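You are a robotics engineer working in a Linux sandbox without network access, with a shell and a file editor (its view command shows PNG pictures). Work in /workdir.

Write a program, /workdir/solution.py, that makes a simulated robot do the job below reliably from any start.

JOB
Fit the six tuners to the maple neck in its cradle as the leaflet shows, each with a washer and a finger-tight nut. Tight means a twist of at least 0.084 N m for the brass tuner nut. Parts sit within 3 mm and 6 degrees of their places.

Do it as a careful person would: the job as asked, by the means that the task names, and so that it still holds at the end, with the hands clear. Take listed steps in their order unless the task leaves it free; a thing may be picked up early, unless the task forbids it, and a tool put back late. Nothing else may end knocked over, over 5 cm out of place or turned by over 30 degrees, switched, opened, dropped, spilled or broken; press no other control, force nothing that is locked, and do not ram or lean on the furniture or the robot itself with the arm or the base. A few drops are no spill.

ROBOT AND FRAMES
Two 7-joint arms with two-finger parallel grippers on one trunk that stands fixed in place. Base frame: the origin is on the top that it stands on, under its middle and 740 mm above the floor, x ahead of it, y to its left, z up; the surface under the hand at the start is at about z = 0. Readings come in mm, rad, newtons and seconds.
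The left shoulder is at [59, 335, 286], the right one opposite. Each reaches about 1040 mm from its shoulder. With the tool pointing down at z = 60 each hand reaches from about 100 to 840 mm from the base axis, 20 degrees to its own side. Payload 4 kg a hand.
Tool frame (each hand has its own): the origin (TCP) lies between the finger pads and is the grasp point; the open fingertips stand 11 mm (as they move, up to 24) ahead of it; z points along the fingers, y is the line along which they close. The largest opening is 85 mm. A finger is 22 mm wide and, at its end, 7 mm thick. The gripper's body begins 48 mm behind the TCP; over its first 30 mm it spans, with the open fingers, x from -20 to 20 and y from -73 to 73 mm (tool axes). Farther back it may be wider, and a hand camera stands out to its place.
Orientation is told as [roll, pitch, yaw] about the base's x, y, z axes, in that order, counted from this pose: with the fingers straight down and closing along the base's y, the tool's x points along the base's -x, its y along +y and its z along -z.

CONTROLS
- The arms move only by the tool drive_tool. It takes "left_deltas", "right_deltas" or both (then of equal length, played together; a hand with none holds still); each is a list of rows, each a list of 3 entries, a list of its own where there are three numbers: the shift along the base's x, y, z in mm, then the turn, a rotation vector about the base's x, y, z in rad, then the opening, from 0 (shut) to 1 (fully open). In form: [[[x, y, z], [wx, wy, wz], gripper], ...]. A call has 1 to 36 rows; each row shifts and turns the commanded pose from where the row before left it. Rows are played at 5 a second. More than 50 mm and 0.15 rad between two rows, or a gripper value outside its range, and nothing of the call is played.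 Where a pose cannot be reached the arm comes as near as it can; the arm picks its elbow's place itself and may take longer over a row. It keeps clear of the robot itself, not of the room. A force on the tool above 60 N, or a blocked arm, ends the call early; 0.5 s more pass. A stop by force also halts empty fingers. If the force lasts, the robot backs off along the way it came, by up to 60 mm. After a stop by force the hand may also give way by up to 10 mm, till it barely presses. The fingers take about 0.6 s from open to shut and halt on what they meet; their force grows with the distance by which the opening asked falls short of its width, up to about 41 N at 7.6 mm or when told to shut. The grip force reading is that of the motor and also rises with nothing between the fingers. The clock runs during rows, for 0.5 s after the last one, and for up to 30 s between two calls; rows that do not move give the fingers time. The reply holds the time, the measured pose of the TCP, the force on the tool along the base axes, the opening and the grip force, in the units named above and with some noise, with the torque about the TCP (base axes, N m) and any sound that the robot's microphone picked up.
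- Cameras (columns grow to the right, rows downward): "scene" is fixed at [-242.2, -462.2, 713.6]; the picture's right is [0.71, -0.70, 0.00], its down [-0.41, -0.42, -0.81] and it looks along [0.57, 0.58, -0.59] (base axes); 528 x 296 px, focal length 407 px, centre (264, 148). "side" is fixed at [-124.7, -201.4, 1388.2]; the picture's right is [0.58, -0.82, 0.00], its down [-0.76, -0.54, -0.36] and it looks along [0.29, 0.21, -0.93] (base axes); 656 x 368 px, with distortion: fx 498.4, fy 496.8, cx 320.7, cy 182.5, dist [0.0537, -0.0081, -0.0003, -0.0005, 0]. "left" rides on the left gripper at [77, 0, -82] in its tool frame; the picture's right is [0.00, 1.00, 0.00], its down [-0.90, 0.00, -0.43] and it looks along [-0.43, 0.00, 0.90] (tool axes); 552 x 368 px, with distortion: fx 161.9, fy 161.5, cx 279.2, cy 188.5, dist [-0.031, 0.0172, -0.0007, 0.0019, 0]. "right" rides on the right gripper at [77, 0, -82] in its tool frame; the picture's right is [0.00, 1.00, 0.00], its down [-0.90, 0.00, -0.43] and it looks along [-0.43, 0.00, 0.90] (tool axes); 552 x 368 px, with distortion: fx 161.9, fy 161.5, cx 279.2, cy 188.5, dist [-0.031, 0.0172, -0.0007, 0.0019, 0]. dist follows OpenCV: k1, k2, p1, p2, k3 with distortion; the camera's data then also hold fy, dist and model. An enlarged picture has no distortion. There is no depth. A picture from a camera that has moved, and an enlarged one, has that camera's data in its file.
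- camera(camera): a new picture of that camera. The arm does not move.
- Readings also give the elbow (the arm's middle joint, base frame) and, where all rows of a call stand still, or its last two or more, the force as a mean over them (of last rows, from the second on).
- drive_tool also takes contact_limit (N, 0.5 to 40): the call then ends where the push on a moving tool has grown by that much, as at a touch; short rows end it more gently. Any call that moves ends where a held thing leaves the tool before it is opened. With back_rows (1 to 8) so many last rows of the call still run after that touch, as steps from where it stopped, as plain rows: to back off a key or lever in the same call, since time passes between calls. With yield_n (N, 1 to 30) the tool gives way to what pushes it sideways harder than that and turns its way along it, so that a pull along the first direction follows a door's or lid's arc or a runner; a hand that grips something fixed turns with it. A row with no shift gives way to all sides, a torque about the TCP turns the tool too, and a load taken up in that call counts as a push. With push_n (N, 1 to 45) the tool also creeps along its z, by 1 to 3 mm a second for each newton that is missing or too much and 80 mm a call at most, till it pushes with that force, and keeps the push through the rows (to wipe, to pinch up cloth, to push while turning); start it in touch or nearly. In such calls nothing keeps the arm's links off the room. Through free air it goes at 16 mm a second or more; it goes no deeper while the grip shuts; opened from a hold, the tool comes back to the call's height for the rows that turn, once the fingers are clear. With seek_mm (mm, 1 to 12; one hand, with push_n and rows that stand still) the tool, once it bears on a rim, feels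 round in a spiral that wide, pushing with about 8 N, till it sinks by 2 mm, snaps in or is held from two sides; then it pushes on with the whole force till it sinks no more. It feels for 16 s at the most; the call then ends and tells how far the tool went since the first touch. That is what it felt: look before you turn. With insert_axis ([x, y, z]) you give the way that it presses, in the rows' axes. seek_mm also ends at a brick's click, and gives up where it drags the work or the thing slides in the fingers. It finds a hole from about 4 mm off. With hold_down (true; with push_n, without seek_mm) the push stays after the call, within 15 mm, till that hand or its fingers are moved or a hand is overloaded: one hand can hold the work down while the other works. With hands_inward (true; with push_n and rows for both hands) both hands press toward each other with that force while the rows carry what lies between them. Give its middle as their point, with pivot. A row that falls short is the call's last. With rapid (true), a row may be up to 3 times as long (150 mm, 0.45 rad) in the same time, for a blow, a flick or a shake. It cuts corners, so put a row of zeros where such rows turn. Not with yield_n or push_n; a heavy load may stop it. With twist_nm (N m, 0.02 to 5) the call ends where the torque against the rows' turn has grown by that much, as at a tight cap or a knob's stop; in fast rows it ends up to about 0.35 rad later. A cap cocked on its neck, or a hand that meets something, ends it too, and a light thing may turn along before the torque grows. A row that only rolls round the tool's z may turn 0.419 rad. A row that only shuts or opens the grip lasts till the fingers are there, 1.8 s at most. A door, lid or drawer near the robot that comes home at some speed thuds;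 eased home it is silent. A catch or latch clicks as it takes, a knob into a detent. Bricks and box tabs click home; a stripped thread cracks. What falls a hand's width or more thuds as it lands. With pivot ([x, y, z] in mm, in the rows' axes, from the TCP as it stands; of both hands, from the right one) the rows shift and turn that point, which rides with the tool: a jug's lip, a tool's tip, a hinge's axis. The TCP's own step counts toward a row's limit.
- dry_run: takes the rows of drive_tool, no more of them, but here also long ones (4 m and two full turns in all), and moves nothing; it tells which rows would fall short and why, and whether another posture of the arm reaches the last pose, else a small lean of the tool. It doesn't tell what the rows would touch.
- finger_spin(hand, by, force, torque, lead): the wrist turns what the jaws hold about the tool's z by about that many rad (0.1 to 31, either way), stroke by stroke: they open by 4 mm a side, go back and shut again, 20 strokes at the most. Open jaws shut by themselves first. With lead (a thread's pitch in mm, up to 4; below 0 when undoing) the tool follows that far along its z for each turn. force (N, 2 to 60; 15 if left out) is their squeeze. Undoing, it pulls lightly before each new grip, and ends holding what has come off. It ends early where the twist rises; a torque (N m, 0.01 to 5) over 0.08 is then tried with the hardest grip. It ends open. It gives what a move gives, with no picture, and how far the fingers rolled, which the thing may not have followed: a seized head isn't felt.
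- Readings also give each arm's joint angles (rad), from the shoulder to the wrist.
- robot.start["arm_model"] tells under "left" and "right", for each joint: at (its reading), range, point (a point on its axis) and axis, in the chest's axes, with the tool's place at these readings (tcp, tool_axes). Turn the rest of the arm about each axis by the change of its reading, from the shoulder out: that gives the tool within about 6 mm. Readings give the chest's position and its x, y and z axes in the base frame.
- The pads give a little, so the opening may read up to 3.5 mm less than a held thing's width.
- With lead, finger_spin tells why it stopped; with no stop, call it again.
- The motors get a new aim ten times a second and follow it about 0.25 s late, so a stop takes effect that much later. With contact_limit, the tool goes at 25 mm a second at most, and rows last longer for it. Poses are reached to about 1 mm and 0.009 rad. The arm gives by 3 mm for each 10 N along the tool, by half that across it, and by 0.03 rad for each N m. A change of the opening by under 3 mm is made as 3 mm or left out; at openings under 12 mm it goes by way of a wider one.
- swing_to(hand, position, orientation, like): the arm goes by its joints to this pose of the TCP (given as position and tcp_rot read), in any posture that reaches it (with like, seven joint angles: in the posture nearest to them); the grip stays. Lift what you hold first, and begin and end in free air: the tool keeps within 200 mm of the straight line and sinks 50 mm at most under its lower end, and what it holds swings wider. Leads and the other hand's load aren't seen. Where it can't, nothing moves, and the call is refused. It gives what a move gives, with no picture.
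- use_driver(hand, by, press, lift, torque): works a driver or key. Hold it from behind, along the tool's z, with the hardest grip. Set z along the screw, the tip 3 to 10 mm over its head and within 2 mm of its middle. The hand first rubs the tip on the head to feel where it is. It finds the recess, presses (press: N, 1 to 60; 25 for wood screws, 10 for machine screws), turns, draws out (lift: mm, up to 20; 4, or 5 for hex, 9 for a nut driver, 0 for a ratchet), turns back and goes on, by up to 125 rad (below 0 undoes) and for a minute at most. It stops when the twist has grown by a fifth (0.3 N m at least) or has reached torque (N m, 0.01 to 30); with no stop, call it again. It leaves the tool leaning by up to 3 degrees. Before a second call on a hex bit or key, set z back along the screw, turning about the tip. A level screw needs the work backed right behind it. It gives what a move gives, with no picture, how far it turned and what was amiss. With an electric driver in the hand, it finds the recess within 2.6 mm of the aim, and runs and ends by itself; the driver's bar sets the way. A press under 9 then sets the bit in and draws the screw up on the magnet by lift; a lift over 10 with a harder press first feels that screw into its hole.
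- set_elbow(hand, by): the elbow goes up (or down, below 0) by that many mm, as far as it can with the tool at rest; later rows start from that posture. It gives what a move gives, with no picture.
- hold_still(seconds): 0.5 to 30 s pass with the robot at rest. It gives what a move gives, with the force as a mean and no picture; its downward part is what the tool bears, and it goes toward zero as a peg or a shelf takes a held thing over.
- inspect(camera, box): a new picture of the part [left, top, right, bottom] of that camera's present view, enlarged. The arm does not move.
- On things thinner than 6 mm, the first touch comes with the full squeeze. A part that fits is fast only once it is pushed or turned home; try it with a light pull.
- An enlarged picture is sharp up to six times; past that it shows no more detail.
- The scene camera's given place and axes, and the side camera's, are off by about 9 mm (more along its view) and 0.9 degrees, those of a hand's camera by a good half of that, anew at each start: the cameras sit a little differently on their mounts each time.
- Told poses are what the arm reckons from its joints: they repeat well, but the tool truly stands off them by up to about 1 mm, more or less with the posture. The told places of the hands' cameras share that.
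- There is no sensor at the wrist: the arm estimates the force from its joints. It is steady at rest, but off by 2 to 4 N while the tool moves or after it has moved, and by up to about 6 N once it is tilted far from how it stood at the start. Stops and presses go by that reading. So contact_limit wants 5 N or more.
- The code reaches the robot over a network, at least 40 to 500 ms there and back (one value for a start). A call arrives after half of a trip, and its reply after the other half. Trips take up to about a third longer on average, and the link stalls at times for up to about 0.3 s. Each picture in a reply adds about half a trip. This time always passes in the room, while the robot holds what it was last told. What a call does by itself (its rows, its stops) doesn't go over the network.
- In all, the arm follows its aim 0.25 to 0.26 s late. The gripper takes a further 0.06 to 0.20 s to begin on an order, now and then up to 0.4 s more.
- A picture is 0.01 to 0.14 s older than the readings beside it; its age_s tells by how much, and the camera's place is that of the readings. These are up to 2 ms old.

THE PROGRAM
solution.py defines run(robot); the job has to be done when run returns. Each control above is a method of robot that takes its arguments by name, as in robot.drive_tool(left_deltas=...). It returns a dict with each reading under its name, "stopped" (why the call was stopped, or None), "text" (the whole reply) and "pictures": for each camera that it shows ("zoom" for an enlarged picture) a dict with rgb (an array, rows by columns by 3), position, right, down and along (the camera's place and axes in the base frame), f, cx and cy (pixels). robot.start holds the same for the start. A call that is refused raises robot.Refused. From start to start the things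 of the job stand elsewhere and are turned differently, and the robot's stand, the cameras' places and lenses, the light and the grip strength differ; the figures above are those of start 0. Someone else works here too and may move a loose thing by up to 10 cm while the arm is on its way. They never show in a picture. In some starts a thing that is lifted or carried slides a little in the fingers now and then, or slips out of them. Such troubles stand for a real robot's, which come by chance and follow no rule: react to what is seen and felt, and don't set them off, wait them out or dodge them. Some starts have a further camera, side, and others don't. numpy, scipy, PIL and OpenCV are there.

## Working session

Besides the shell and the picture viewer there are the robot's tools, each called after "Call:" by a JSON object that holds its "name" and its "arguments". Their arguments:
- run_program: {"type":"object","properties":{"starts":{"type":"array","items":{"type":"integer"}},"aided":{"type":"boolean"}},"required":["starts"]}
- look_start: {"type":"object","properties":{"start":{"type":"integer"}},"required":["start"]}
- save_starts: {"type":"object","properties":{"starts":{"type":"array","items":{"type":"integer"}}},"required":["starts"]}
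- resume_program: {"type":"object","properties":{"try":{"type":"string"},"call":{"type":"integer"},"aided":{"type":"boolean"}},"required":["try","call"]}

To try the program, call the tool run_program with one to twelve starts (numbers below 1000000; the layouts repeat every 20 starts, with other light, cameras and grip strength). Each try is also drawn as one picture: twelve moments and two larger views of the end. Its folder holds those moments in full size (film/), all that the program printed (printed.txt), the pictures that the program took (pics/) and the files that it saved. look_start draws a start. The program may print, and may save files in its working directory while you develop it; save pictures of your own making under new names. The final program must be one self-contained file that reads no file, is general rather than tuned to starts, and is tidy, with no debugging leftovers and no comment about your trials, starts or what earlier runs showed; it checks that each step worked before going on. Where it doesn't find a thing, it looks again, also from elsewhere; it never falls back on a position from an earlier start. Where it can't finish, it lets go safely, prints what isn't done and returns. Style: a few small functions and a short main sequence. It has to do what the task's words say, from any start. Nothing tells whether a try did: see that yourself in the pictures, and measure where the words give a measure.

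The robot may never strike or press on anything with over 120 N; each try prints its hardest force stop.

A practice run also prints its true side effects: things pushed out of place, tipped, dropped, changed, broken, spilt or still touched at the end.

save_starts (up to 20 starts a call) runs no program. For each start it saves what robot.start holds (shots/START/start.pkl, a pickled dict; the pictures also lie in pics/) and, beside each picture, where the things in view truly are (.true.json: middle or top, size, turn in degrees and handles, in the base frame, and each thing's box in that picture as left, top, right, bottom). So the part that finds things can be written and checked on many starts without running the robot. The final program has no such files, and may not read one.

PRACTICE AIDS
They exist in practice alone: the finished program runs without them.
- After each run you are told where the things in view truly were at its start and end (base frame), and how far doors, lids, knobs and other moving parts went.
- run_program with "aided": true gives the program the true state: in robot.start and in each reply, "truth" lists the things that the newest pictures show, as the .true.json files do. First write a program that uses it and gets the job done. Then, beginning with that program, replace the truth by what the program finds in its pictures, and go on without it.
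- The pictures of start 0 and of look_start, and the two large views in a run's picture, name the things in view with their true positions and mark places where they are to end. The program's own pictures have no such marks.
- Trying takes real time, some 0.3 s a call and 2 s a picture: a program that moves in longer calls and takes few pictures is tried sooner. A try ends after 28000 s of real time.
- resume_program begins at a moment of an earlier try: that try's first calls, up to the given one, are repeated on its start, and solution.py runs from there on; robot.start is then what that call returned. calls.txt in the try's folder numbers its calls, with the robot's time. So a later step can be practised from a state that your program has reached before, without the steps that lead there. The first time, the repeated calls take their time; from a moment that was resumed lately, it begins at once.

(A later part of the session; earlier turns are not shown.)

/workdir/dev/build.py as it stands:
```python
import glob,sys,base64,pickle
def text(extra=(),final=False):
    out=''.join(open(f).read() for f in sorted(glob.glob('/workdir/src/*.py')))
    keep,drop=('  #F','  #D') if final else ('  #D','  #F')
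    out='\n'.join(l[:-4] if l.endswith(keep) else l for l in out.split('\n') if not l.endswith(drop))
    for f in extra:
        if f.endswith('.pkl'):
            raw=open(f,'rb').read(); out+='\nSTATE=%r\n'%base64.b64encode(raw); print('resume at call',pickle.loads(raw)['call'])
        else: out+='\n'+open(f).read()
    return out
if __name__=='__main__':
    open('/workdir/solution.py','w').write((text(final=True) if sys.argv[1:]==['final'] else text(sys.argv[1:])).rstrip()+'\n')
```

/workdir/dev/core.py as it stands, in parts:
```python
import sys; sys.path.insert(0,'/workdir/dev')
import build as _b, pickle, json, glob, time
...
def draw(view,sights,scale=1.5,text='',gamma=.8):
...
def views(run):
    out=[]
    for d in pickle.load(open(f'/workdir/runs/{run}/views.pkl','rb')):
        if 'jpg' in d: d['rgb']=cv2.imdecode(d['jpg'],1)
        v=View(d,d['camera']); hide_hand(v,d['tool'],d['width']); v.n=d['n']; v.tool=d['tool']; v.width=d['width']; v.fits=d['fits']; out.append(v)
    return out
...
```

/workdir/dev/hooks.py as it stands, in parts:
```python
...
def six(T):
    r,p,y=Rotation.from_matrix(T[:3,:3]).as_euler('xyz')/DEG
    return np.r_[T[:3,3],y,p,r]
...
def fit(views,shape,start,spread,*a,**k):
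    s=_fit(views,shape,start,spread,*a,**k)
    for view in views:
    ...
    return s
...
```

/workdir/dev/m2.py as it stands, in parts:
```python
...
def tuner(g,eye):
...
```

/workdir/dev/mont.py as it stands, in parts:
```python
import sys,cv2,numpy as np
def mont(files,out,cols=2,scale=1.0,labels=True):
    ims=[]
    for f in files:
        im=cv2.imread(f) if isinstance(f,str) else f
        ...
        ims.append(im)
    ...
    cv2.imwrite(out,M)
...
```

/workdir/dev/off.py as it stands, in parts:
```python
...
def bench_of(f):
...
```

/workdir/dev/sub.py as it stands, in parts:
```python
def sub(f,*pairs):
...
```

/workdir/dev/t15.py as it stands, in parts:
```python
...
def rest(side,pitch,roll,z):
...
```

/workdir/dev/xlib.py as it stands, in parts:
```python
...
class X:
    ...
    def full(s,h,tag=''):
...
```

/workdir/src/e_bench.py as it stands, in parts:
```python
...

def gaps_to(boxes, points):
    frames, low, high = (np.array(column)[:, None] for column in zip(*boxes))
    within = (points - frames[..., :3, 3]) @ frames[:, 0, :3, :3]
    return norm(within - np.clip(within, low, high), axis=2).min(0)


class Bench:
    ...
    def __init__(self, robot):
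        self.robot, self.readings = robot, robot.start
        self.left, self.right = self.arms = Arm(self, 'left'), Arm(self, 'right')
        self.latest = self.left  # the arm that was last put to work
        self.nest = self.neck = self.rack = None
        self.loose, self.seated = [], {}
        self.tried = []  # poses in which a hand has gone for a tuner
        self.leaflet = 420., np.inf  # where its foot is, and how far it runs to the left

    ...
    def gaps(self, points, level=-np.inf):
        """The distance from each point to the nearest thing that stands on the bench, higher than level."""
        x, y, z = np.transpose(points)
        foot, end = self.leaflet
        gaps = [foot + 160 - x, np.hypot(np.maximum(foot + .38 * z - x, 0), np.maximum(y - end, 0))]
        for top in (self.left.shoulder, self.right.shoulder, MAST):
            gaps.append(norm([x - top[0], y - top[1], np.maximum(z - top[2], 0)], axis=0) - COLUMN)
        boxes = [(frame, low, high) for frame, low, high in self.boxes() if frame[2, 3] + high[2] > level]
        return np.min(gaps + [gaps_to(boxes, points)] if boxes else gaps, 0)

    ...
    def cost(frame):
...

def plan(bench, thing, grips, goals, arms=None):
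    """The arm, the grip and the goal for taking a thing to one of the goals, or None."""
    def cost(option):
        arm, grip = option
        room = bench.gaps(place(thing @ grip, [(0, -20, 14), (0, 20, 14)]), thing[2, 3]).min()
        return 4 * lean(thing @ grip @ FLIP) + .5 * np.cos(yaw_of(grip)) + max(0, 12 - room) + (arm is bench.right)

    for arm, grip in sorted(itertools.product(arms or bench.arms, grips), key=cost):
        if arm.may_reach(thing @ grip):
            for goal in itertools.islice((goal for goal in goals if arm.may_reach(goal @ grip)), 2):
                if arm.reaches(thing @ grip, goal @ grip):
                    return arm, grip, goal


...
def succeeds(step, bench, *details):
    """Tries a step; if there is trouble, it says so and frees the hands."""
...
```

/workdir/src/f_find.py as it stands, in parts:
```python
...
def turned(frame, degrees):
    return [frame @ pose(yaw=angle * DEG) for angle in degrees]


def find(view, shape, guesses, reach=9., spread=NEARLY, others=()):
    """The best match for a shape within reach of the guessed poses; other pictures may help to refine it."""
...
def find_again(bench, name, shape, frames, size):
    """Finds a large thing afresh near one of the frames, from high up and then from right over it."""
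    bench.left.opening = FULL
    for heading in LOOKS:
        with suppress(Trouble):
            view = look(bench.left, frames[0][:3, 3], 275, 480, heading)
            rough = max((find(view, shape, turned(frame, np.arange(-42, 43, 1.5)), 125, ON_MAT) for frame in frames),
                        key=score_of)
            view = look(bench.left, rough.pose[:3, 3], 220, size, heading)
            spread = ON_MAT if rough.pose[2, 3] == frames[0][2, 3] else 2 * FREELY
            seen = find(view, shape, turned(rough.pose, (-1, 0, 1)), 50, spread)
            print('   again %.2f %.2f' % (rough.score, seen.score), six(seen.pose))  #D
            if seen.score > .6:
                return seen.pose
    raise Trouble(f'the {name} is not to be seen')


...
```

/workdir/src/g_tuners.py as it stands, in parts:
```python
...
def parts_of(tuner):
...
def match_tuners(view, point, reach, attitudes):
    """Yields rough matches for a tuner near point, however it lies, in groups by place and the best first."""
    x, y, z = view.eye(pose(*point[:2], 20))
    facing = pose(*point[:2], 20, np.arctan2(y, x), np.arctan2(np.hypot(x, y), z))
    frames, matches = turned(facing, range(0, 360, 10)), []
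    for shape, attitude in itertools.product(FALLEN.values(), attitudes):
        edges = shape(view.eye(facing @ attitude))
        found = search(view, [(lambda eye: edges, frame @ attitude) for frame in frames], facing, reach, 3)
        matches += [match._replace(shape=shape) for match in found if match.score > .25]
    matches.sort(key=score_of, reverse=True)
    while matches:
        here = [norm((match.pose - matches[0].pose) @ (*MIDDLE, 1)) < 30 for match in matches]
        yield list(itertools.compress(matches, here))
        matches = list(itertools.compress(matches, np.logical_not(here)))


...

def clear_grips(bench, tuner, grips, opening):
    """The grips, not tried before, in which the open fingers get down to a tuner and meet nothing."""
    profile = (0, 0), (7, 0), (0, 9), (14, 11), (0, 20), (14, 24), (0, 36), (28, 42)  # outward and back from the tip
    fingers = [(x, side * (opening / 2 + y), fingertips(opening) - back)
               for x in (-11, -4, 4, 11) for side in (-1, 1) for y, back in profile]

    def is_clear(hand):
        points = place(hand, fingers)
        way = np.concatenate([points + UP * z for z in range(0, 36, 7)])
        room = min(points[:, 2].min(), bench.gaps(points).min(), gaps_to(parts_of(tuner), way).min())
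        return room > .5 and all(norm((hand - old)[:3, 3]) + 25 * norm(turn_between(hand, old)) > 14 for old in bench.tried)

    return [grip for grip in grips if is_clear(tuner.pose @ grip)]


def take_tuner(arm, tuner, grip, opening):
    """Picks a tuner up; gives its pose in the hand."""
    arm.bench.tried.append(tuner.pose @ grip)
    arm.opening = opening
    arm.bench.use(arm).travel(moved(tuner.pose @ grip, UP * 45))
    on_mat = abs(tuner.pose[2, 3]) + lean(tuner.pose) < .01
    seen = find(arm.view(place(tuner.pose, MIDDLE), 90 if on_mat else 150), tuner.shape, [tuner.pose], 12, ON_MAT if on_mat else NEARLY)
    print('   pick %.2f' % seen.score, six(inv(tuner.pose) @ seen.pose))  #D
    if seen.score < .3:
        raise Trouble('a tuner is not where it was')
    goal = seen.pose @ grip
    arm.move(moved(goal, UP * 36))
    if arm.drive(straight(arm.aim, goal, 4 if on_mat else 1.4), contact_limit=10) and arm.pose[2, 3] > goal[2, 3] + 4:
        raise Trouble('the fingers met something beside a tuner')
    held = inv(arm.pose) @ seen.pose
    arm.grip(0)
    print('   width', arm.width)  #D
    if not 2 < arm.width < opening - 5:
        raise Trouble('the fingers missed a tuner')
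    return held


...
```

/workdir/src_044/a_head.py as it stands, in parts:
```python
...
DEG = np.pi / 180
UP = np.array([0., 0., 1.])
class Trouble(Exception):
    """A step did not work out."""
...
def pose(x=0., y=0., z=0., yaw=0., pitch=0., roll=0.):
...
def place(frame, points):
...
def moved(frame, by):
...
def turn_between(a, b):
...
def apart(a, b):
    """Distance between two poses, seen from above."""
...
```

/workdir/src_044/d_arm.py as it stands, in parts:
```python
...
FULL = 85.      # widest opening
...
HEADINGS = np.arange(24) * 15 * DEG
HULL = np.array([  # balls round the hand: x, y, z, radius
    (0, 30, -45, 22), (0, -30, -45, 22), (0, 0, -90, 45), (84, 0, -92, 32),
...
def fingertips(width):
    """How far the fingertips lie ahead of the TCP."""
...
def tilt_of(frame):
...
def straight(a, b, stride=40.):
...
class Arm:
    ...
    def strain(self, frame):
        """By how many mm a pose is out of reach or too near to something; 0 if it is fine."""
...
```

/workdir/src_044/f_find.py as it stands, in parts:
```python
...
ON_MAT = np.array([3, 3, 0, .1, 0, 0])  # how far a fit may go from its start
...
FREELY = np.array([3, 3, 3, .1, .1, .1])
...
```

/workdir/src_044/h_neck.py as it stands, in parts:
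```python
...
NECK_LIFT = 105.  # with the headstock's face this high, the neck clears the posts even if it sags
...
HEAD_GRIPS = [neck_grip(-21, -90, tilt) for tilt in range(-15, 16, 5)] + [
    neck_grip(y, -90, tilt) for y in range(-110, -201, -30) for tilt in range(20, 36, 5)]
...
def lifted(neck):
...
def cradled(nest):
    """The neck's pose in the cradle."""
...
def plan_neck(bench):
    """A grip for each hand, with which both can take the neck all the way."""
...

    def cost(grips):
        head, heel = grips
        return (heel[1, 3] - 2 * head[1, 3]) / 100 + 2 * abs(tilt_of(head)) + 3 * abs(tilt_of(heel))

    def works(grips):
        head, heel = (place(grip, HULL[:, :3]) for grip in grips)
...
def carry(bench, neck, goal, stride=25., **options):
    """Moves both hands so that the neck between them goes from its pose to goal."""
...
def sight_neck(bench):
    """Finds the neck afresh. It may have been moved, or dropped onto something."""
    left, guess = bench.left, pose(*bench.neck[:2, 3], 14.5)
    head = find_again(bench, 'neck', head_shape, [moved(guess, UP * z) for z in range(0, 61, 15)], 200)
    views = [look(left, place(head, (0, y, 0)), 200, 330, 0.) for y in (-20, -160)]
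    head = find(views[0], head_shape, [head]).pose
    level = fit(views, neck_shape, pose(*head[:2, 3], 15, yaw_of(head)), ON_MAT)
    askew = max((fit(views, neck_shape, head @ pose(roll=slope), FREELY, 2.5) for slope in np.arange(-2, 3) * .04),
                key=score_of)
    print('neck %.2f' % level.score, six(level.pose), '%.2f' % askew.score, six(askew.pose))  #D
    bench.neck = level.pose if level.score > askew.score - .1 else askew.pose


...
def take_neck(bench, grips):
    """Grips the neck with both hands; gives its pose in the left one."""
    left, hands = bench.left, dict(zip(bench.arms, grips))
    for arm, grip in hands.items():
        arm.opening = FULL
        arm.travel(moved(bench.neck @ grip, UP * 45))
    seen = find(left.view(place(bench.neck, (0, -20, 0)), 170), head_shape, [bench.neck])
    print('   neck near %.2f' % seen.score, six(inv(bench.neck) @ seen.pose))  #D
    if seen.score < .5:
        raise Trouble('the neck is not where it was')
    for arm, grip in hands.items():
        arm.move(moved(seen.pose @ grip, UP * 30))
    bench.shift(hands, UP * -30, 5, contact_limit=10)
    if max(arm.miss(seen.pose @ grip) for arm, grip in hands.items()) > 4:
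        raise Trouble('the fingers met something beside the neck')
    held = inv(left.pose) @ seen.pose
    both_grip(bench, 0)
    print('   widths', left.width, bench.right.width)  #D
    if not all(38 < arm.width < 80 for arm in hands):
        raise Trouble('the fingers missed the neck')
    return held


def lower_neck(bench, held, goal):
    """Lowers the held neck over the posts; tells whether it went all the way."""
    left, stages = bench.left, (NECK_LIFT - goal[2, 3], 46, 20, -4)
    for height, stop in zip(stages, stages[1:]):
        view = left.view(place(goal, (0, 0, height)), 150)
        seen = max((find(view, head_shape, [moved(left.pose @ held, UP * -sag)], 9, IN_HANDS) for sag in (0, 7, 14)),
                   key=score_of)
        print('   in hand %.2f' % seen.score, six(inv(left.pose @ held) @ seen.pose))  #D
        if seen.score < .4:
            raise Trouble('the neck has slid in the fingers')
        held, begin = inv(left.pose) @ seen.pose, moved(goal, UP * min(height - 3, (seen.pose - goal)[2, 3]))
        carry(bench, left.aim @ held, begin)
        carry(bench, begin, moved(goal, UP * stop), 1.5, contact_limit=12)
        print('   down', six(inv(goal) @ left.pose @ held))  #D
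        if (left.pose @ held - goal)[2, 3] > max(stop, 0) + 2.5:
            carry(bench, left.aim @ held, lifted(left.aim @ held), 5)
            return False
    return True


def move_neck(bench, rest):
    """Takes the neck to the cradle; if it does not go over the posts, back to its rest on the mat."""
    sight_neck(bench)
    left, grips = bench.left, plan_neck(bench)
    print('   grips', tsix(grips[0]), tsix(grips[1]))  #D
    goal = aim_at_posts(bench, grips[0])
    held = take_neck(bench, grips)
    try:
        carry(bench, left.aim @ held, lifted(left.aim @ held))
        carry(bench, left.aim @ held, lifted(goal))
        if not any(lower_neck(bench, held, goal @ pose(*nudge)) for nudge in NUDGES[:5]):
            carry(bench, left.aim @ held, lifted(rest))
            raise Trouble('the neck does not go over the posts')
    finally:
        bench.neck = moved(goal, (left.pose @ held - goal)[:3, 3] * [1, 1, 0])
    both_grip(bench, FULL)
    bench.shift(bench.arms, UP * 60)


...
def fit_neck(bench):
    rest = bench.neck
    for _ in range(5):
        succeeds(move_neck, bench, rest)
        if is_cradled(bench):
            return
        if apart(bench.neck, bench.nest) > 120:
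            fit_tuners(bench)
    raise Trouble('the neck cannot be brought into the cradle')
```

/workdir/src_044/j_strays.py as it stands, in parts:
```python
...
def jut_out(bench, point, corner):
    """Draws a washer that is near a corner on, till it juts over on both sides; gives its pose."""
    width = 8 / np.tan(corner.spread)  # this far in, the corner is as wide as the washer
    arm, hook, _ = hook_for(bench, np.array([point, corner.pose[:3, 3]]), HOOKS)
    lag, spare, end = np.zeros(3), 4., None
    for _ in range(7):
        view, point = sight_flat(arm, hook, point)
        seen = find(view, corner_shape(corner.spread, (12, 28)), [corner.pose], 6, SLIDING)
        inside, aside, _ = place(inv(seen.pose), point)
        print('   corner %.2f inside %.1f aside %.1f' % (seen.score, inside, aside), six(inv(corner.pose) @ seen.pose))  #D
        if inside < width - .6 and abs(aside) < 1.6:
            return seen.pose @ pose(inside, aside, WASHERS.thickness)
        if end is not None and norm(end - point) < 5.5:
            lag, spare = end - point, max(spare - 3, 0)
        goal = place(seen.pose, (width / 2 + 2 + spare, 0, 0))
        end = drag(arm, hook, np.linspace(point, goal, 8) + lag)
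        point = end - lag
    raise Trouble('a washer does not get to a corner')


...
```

```bash
cd /workdir; cat dev/e8.py | cut -c1-260; ls runs | grep "^02[4-9]\|^03[0-5]" | tr '\n' ' '; cut -c1-200 runs/026_*/log.txt | head -40
```

```text
def main(robot):
    b=restore(robot); arm=b.left
    kind=WASHERS; spot=pose(300,640,1.6)
    for tilt,opening,off in((0,15.4,0),(0,14.8,0),(25,15.2,8),(25,0,8),(42,15.2,7),(42,0,7),(57,15.2,4),(57,0,4)):
        t=tilt*DEG
        for h in (np.pi,2.4,1.6,-2.4,-1.6,.8):
            g=pose(yaw=h)@tool((-off,0,-1.6+11*np.sin(t)),0,t,16)
            if arm.reaches(spot@g): break
        else: print('no',tilt); continue
        arm.opening=24; arm.travel(moved(spot@g,UP*22))
        s=find(arm.view(spot[:3,3],70),kind.shape,[spot],12,ON_MAT); spot=pose(*s.pose[:2,3],1.6)
        arm.move(moved(spot@g,UP*5)); arm.feel(moved(spot@g,UP*-8),5)
        z=lambda: round((arm.pose-spot@g)[2,3],1)
        z0=z(); f0=arm.reading('force')[2]
        arm.drive([moved(arm.aim,UP*-1.)]); z1=z(); arm.grip(opening)
        w=arm.width,arm.reading('finger_force'),f0,arm.reading('force')[2],z()
        arm.view(spot[:3,3],50)
        arm.aim=arm.pose; held=inv(arm.pose)@spot
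        r=arm.drive(straight(arm.aim,moved(arm.aim,UP*20),5))
        v=arm.view(place(spot,(0,0,15)),70)
        s2=find(v,kind.shape,[arm.pose@held],6,FREELY); s3=find(v,kind.shape,[spot],8,ON_MAT)
        print(tilt,opening,h,'see %.2f z %.1f %.1f'%(s.score,z0,z1),*w,'lifted',arm.width,bool(r),'held %.2f mat %.2f'%(s2.score,s3.score))
        if s2.score>s3.score: arm.move(moved(arm.aim,UP*-18))
        arm.grip(24); arm.move(moved(arm.aim,UP*20))
024_start2 025_start1 025_start4 025_start5 025_start7 026_start2 027_start7 028_start0 028_start1 028_start16 028_start17 028_start2 028_start3 028_start4 028_start5 028_start6 028_start7 028_start8 028_start9 029_start6 030_start6 031_start6 032_start6 033_start6 034_start0 034_start10 034_start11 034_start12 034_start13 034_start14 034_start15 034_start16 034_start18 034_start3 034_start8 034_start9 035_start2 cut: 'runs/026_*/log.txt': No such file or directory
```

```bash
cd /workdir; grep -v "^#" runs/026_start2/printed.txt | cut -c1-200 | head -14; grep -c . runs/026_start2/printed.txt; cd dev; python3 - <<'E'
from core import *
vs=views('026_start2'); print([(v.n,round(v.width,1),round(tilt_of(v.tool)/DEG)) for v in vs])
mont([draw(v,[],1.,'#%d w%.1f t%.0f'%(v.n,v.width,tilt_of(v.tool)/DEG)) for v in vs[-12:]][0:12],'/workdir/view/a.png',3,1)
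E
```

```text
0 15.4 3.141592653589793 see 0.79 z 0.1 0.1 16.1 0.6 1.6 3.7 0.4 lifted 15.6 False held 0.09 mat 0.73
0 14.8 3.141592653589793 see 0.75 z 0.3 0.3 15.2 0.1 1.9 5.7 1.0 lifted 14.7 False held 0.08 mat 0.72
25 15.2 3.141592653589793 see 0.57 z 0.0 0.0 14.7 0.0 2.8 4.8 0.3 lifted 14.7 False held 0.31 mat 0.56
25 0 3.141592653589793 see 0.60 z 0.1 0.1 0.0 23.9 3.2 7.8 0.9 lifted 0.0 True held 0.00 mat 0.02
42 15.2 3.141592653589793 see 0.87 z 0.2 0.2 14.0 0.2 3.2 6.9 0.4 lifted 14.0 False held 0.77 mat 0.85
42 0 3.141592653589793 see 0.84 z 0.2 0.1 0.0 27.6 3.9 6.0 0.1 lifted 0.0 False held 0.01 mat 0.00
57 15.2 2.4 see 0.81 z 0.7 0.7 14.0 0.2 3.3 5.6 0.9 lifted 14.0 False held 0.50 mat 0.86
57 0 2.4 see 0.87 z 0.3 0.3 0.0 26.3 4.9 6.7 0.2 lifted 0.0 False held 0.00 mat 0.00
real 41 calls 108
10
[(4, 24.8, 0), (9, 16.1, 0), (11, 15.6, 0), (17, 23.7, 0), (22, 15.2, 0), (24, 14.7, 0), (31, 23.9, 25), (36, 14.7, 25), (38, 14.7, 25), (44, 23.9, 25), (49, 0.0, 25), (51, 0.0, 25), (57, 23.9, 42), (62, 14.0, 42), (64, 14.0, 42), (70, 23.9, 42), (75, 0.0, 42), (77, 0.0, 42), (85, 23.9, 57), (90, 14.0, 57), (92, 14.0, 57), (98, 23.9, 57), (103, 0.0, 57), (105, 0.0, 57)]
```

View /workdir/view/a.png

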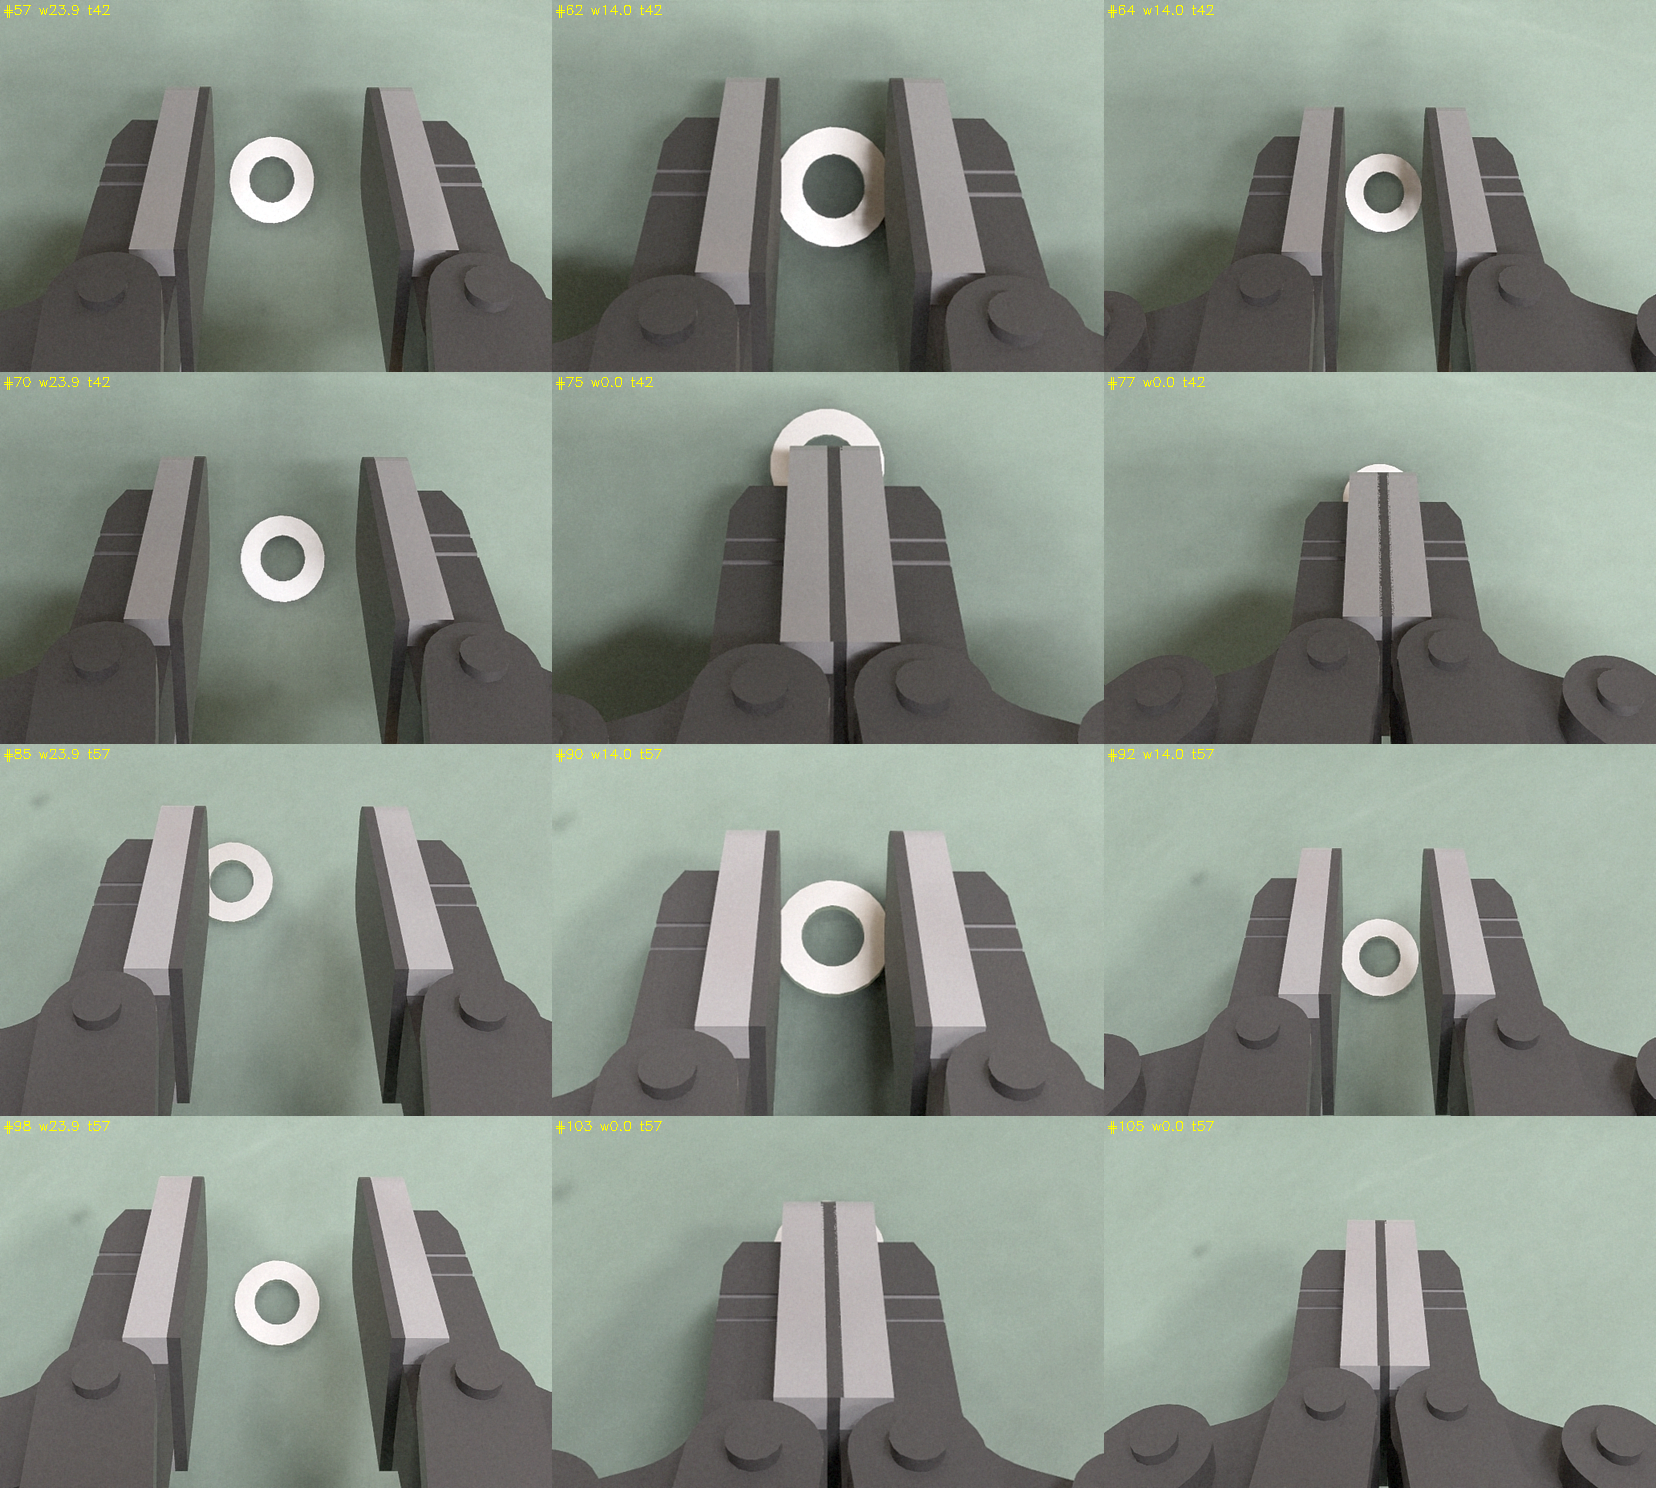

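```bash
cd /workdir
cat > /tmp/ed5.py <<'E'
import sys; sys.path.insert(0,'/workdir/dev')
from sub import *
sub('f_find',('''    return [frame @ pose(yaw=angle * DEG) for angle in degrees]''','''    """The frame, turned about the vertical by each of these angles."""
    return [pose(*frame[:3, 3], angle * DEG) @ moved(frame, -frame[:3, 3]) for angle in degrees]'''),
("spread = ON_MAT if rough.pose[2, 3] == frames[0][2, 3] else 2 * FREELY","spread = ON_MAT if np.allclose(rough.pose[2], frames[0][2]) else 2 * FREELY"))
sub('g_tuners',("frames, matches = turned(facing, range(0, 360, 10)), []","frames, matches = [facing @ pose(yaw=angle * DEG) for angle in range(0, 360, 10)], []"))
s=open('/workdir/src/g_tuners.py').read(); i=s.index('def clear_grips('); j=s.index('def take_tuner('); open('/workdir/src/g_tuners.py','w').write(s[:i]+'''def clear_grips(bench, tuner, grips, opening):
    return [grip for grip in grips if is_clear(bench, tuner.pose @ grip, opening, parts_of(tuner))]


'''+s[j:])
sub('e_bench',('''def plan(''','''def is_clear(bench, hand, opening, parts=()):
    """Whether open fingers get down to a pose, not tried before, and meet neither the parts nor anything else."""
    points = place(hand, [(x, side * (opening / 2 + y), fingertips(opening) - back)
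                          for x in (-11, -4, 4, 11) for side in (-1, 1) for y, back in FINGER])
    way = np.concatenate([points + UP * z for z in range(0, 36, 7)])
    room = min(points[:, 2].min(), bench.gaps(points).min(), gaps_to(parts, way).min())
    return room > .5 and all(norm((hand - old)[:3, 3]) + 25 * norm(turn_between(hand, old)) > 14 for old in bench.tried)


def plan('''),
('''        return np.min(gaps + [gaps_to(boxes, points)] if boxes else gaps, 0)''','''        return np.min(gaps + [gaps_to(boxes, points)], 0)'''),
('''def gaps_to(boxes, points):
''','''def gaps_to(boxes, points):
    if not boxes:
        return np.full(len(points), np.inf)
'''),("poses in which a hand has gone for a tuner","poses in which a hand has gone for a part"))
sub('d_arm',("HULL = np","FINGER = (0, 0), (7, 0), (0, 9), (14, 11), (0, 20), (14, 24), (0, 36), (28, 42)  # outward and back from the tip\nHULL = np"))
sub('h_neck',('''    def cost(grips):
        head, heel = grips
        return (heel[1, 3] - 2 * head[1, 3]) / 100 + 2 * abs(tilt_of(head)) + 3 * abs(tilt_of(heel))
''','''    def cost(grips):
        head, heel = grips
        blocked = sum(not is_clear(bench, bench.neck @ grip, FULL) for grip in grips)
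        return (heel[1, 3] - 2 * head[1, 3]) / 100 + 2 * abs(tilt_of(head)) + 3 * abs(tilt_of(heel)) + 10 * blocked
'''),
('''[moved(guess, UP * z) for z in range(0, 61, 15)], 200)''','''guesses, 200)'''),
('''    left, guess = bench.left, pose(*bench.neck[:2, 3], 14.5)
''','''    left, heights = bench.left, np.arange(14.5, 75, 15)
    guesses = [pose(*bench.neck[:2, 3], z, pitch=roll * DEG) for z in heights for roll in (0, 20, -20, 40, -40)]
'''),
('''        raise Trouble('the fingers met something beside the neck')''','''        bench.tried += [seen.pose @ grip for grip in grips]
        raise Trouble('the fingers met something beside the neck')'''),
('''    left, stages = bench.left, (NECK_LIFT - goal[2, 3], 46, 20, -4)
''','''    left, stages = bench.left, (NECK_LIFT - goal[2, 3], 46, 20, -4)
    carry(bench, left.aim @ held, lifted(goal))
'''),
('''    """Takes the neck to the cradle; if it does not go over the posts, back to its rest on the mat."""
    sight_neck(bench)
    left, grips = bench.left, plan_neck(bench)
''','''    """Takes the neck to the cradle; if it has fallen on the tuners or does not go over them, back to its rest."""
    sight_neck(bench)
    left, grips, fallen = bench.left, plan_neck(bench), apart(bench.neck, bench.nest) < 120
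'''),
('''        carry(bench, left.aim @ held, lifted(goal))
        if not any(lower''','''        if fallen or not any(lower'''),
("raise Trouble('the neck does not go over the posts')","raise Trouble('the neck has to be set aside')"),
("    for _ in range(5):\n        succeeds(move_neck","    for _ in range(7):\n        succeeds(move_neck"))
E
python3 /tmp/ed5.py; cd dev; cat > t47.py <<'E'
from off import *
# do the neck's grips stay the same in the plain layouts, and what of the fallen necks
for f in sorted(glob.glob('/workdir/runs/04[34]_start*/state_fit_tuners.pkl'))+sorted(glob.glob('/workdir/runs/039_start*/state_fit_tuners.pkl')):
    b,st=bench_of(f); t=time.time(); g=plan_neck(b)
    print(f.split('/')[3],[(round(x[1,3]),round(tilt_of(x)/DEG),is_clear(b,b.neck@x,FULL)) for x in g],'%.1f'%(time.time()-t),end=' | ')
print()
V={v.n:v for v in views('044_start5')}
b,st=bench_of('/workdir/runs/044_start5/state_fit_tuners.pkl')
G=[pose(b.nest[0,3]+46,b.nest[1,3]-9,z,pitch=roll*DEG) for z in np.arange(14.5,75,15) for roll in (0,20,-20,40,-40)]
t=time.time(); r=max((find(V[328],head_shape,turned(g,np.arange(-42,43,1.5)),125,ON_MAT) for g in G),key=score_of); print(r.score,six(r.pose),time.time()-t)
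s=find(V[330],head_shape,turned(r.pose,(-1,0,1)),50,2*FREELY); print(s.score,six(s.pose))
b.neck=s.pose; g=plan_neck(b); print([(round(x[1,3]),round(tilt_of(x)/DEG),is_clear(b,b.neck@x,FULL)) for x in g])
b,st=bench_of('/workdir/runs/044_start14/state_fit_tuners.pkl'); b.neck=pose(241.25,612.33,33.13,0,.01,-.01); g=plan_neck(b); print([(round(x[1,3]),round(tilt_of(x)/DEG),is_clear(b,b.neck@x,FULL)) for x in g])
E
python3 t47.py | sed 's/np\.//g' | cut -c1-2500
```

```text
043_start0 [(-117, 20, True), (-400, 0, True)] 1.0 | 043_start1 [(-21, 0, True), (-440, 0, True)] 0.6 | 043_start12 [(-117, 20, True), (-400, 0, True)] 0.9 | 043_start13 [(-21, 0, True), (-440, 0, True)] 0.6 | 043_start16 [(-21, 0, True), (-440, 0, True)] 0.6 | 043_start4 [(-21, 0, True), (-440, 0, True)] 0.6 | 043_start6 [(-117, 20, True), (-440, 0, True)] 0.9 | 044_start11 [(-24, 10, True), (-396, 12, True)] 0.7 | 044_start14 [(-21, 0, True), (-440, 0, True)] 0.6 | 044_start2 [(-18, -10, True), (-440, 0, True)] 0.6 | 044_start5 [(-24, 10, True), (-440, 0, True)] 0.6 | 039_start0 [(-117, 20, True), (-400, 0, True)] 0.9 | 039_start10 [(-21, 0, True), (-440, 0, False_)] 0.6 | 039_start11 [(-24, 10, True), (-396, 12, True)] 0.7 | 039_start12 [(-117, 20, True), (-400, 0, True)] 1.0 | 039_start15 [(-117, 20, True), (-440, 0, True)] 0.9 | 039_start16 [(-21, 0, True), (-440, 0, True)] 0.6 | 039_start19 [(-117, 20, True), (-400, 0, True)] 1.0 | 039_start3 [(-24, 10, True), (-360, 0, True)] 0.6 | 039_start8 [(-117, 20, True), (-400, 0, True)] 1.0 | 039_start9 [(-117, 20, True), (-400, 0, True)] 0.9 | 
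0.45093167071895646 [320.11 238.3   29.86  -1.22  20.     0.09] 3.2951748371124268
0.40856497079893217 [320.   238.18  35.95  -1.58  22.19  -1.99]
[(-117, 20, True), (-440, 0, True)]
[(-21, 0, False_), (-440, 0, True)]
```

```bash
cd /workdir/dev; cat > t48.py <<'E'
from off import *
b,st=bench_of('/workdir/runs/044_start14/state_fit_tuners.pkl'); b.neck=pose(241.25,612.33,33.13,0,.01,-.01)
stops = [b.neck, *straight(lifted(b.neck), lifted(cradled(b.nest)), 60), cradled(b.nest)]
print([(round(g[1,3]),round(tilt_of(g)/DEG),bool(is_clear(b,b.neck@g,FULL)),round(sum(b.left.strain(s@g) for s in stops))) for g in HEAD_GRIPS])
b,st=bench_of('/workdir/runs/039_start10/state_fit_tuners.pkl'); print(six(b.neck),six(b.rack),b.leaflet)
V={v.n:v for v in views('044_start5')}
C=pickle.load(open('/workdir/runs/044_start5/calls.pkl','rb')); print([d for d in C[329][2]['truth'] if 'neck' in d['name']])
ims=[]
for roll in (20,28,36):
  for z in (25,33,41):
    s=find(V[330],head_shape,turned(pose(320,238,z,-1*DEG,roll*DEG),(-1,0,1)),50,2*FREELY); print(roll,z,'%.2f'%s.score,six(s.pose)); ims.append(s)
s=max(ims,key=score_of); s2=fit([V[330],V[326]],head_shape,s.pose,2*FREELY,2.5); print(s2.score,six(s2.pose))
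mont([draw(V[n],[s2],1.4) for n in (330,326)],'/workdir/view/a.png',2,1)
E
python3 t48.py | cut -c1-900
```

```text
[(-17, -15, False, 0), (-18, -10, False, 0), (-20, -5, False, 0), (-21, 0, False, 0), (-22, 5, False, 6), (-24, 10, True, 49), (-25, 15, True, 117), (-117, 20, True, 525), (-119, 25, True, 613), (-120, 30, True, 664), (-122, 35, True, 666), (-147, 20, True, 575), (-149, 25, True, 613), (-150, 30, True, 607), (-152, 35, True, 559), (-177, 20, True, 573), (-179, 25, True, 558), (-180, 30, True, 510), (-182, 35, True, 441), (-207, 20, True, 524), (-209, 25, True, 471), (-210, 30, True, 394), (-212, 35, True, 317)]
[364.5  572.28  14.5    1.92   0.     0.  ] [260.41 371.26  21.6   -0.5    0.     0.  ] (np.float64(422.4987101023959), np.float64(667.5937417998962))
[{'name': 'fretted maple neck', 'centre': [320.0, 8.0, 38.0], 'size': [619.0, 78.0, 30.0], 'yaw': -91.0, 'tilt': 33, 'foot_top_z': [2.0, 75.0]}]
20 25 0.83 [323.76 238.18  36.18  -1.39  32.77  -0.77]
20 33 0.41 [320.   238.03  36.27  -1.5   22.25  -1.69]
20 41 0.37 [320.22 237.9   36.34  -1.46  21.51  -0.79]
28 25 0.82 [323.76 238.19  36.12  -1.37  32.77  -0.72]
28 33 0.83 [323.76 238.19  36.21  -1.37  32.83  -0.73]
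28 41 0.83 [323.76 238.18  36.27  -1.41  32.82  -0.77]
36 25 0.83 [323.77 238.17  36.22  -1.38  32.8   -0.74]
36 33 0.83 [323.77 238.18  36.21  -1.39  32.78  -0.74]
36 41 0.83 [323.77 238.19  36.28  -1.43  32.86  -0.81]
0.8234896360623074 [323.9  238.08  36.84  -1.53  32.97  -0.88]
```

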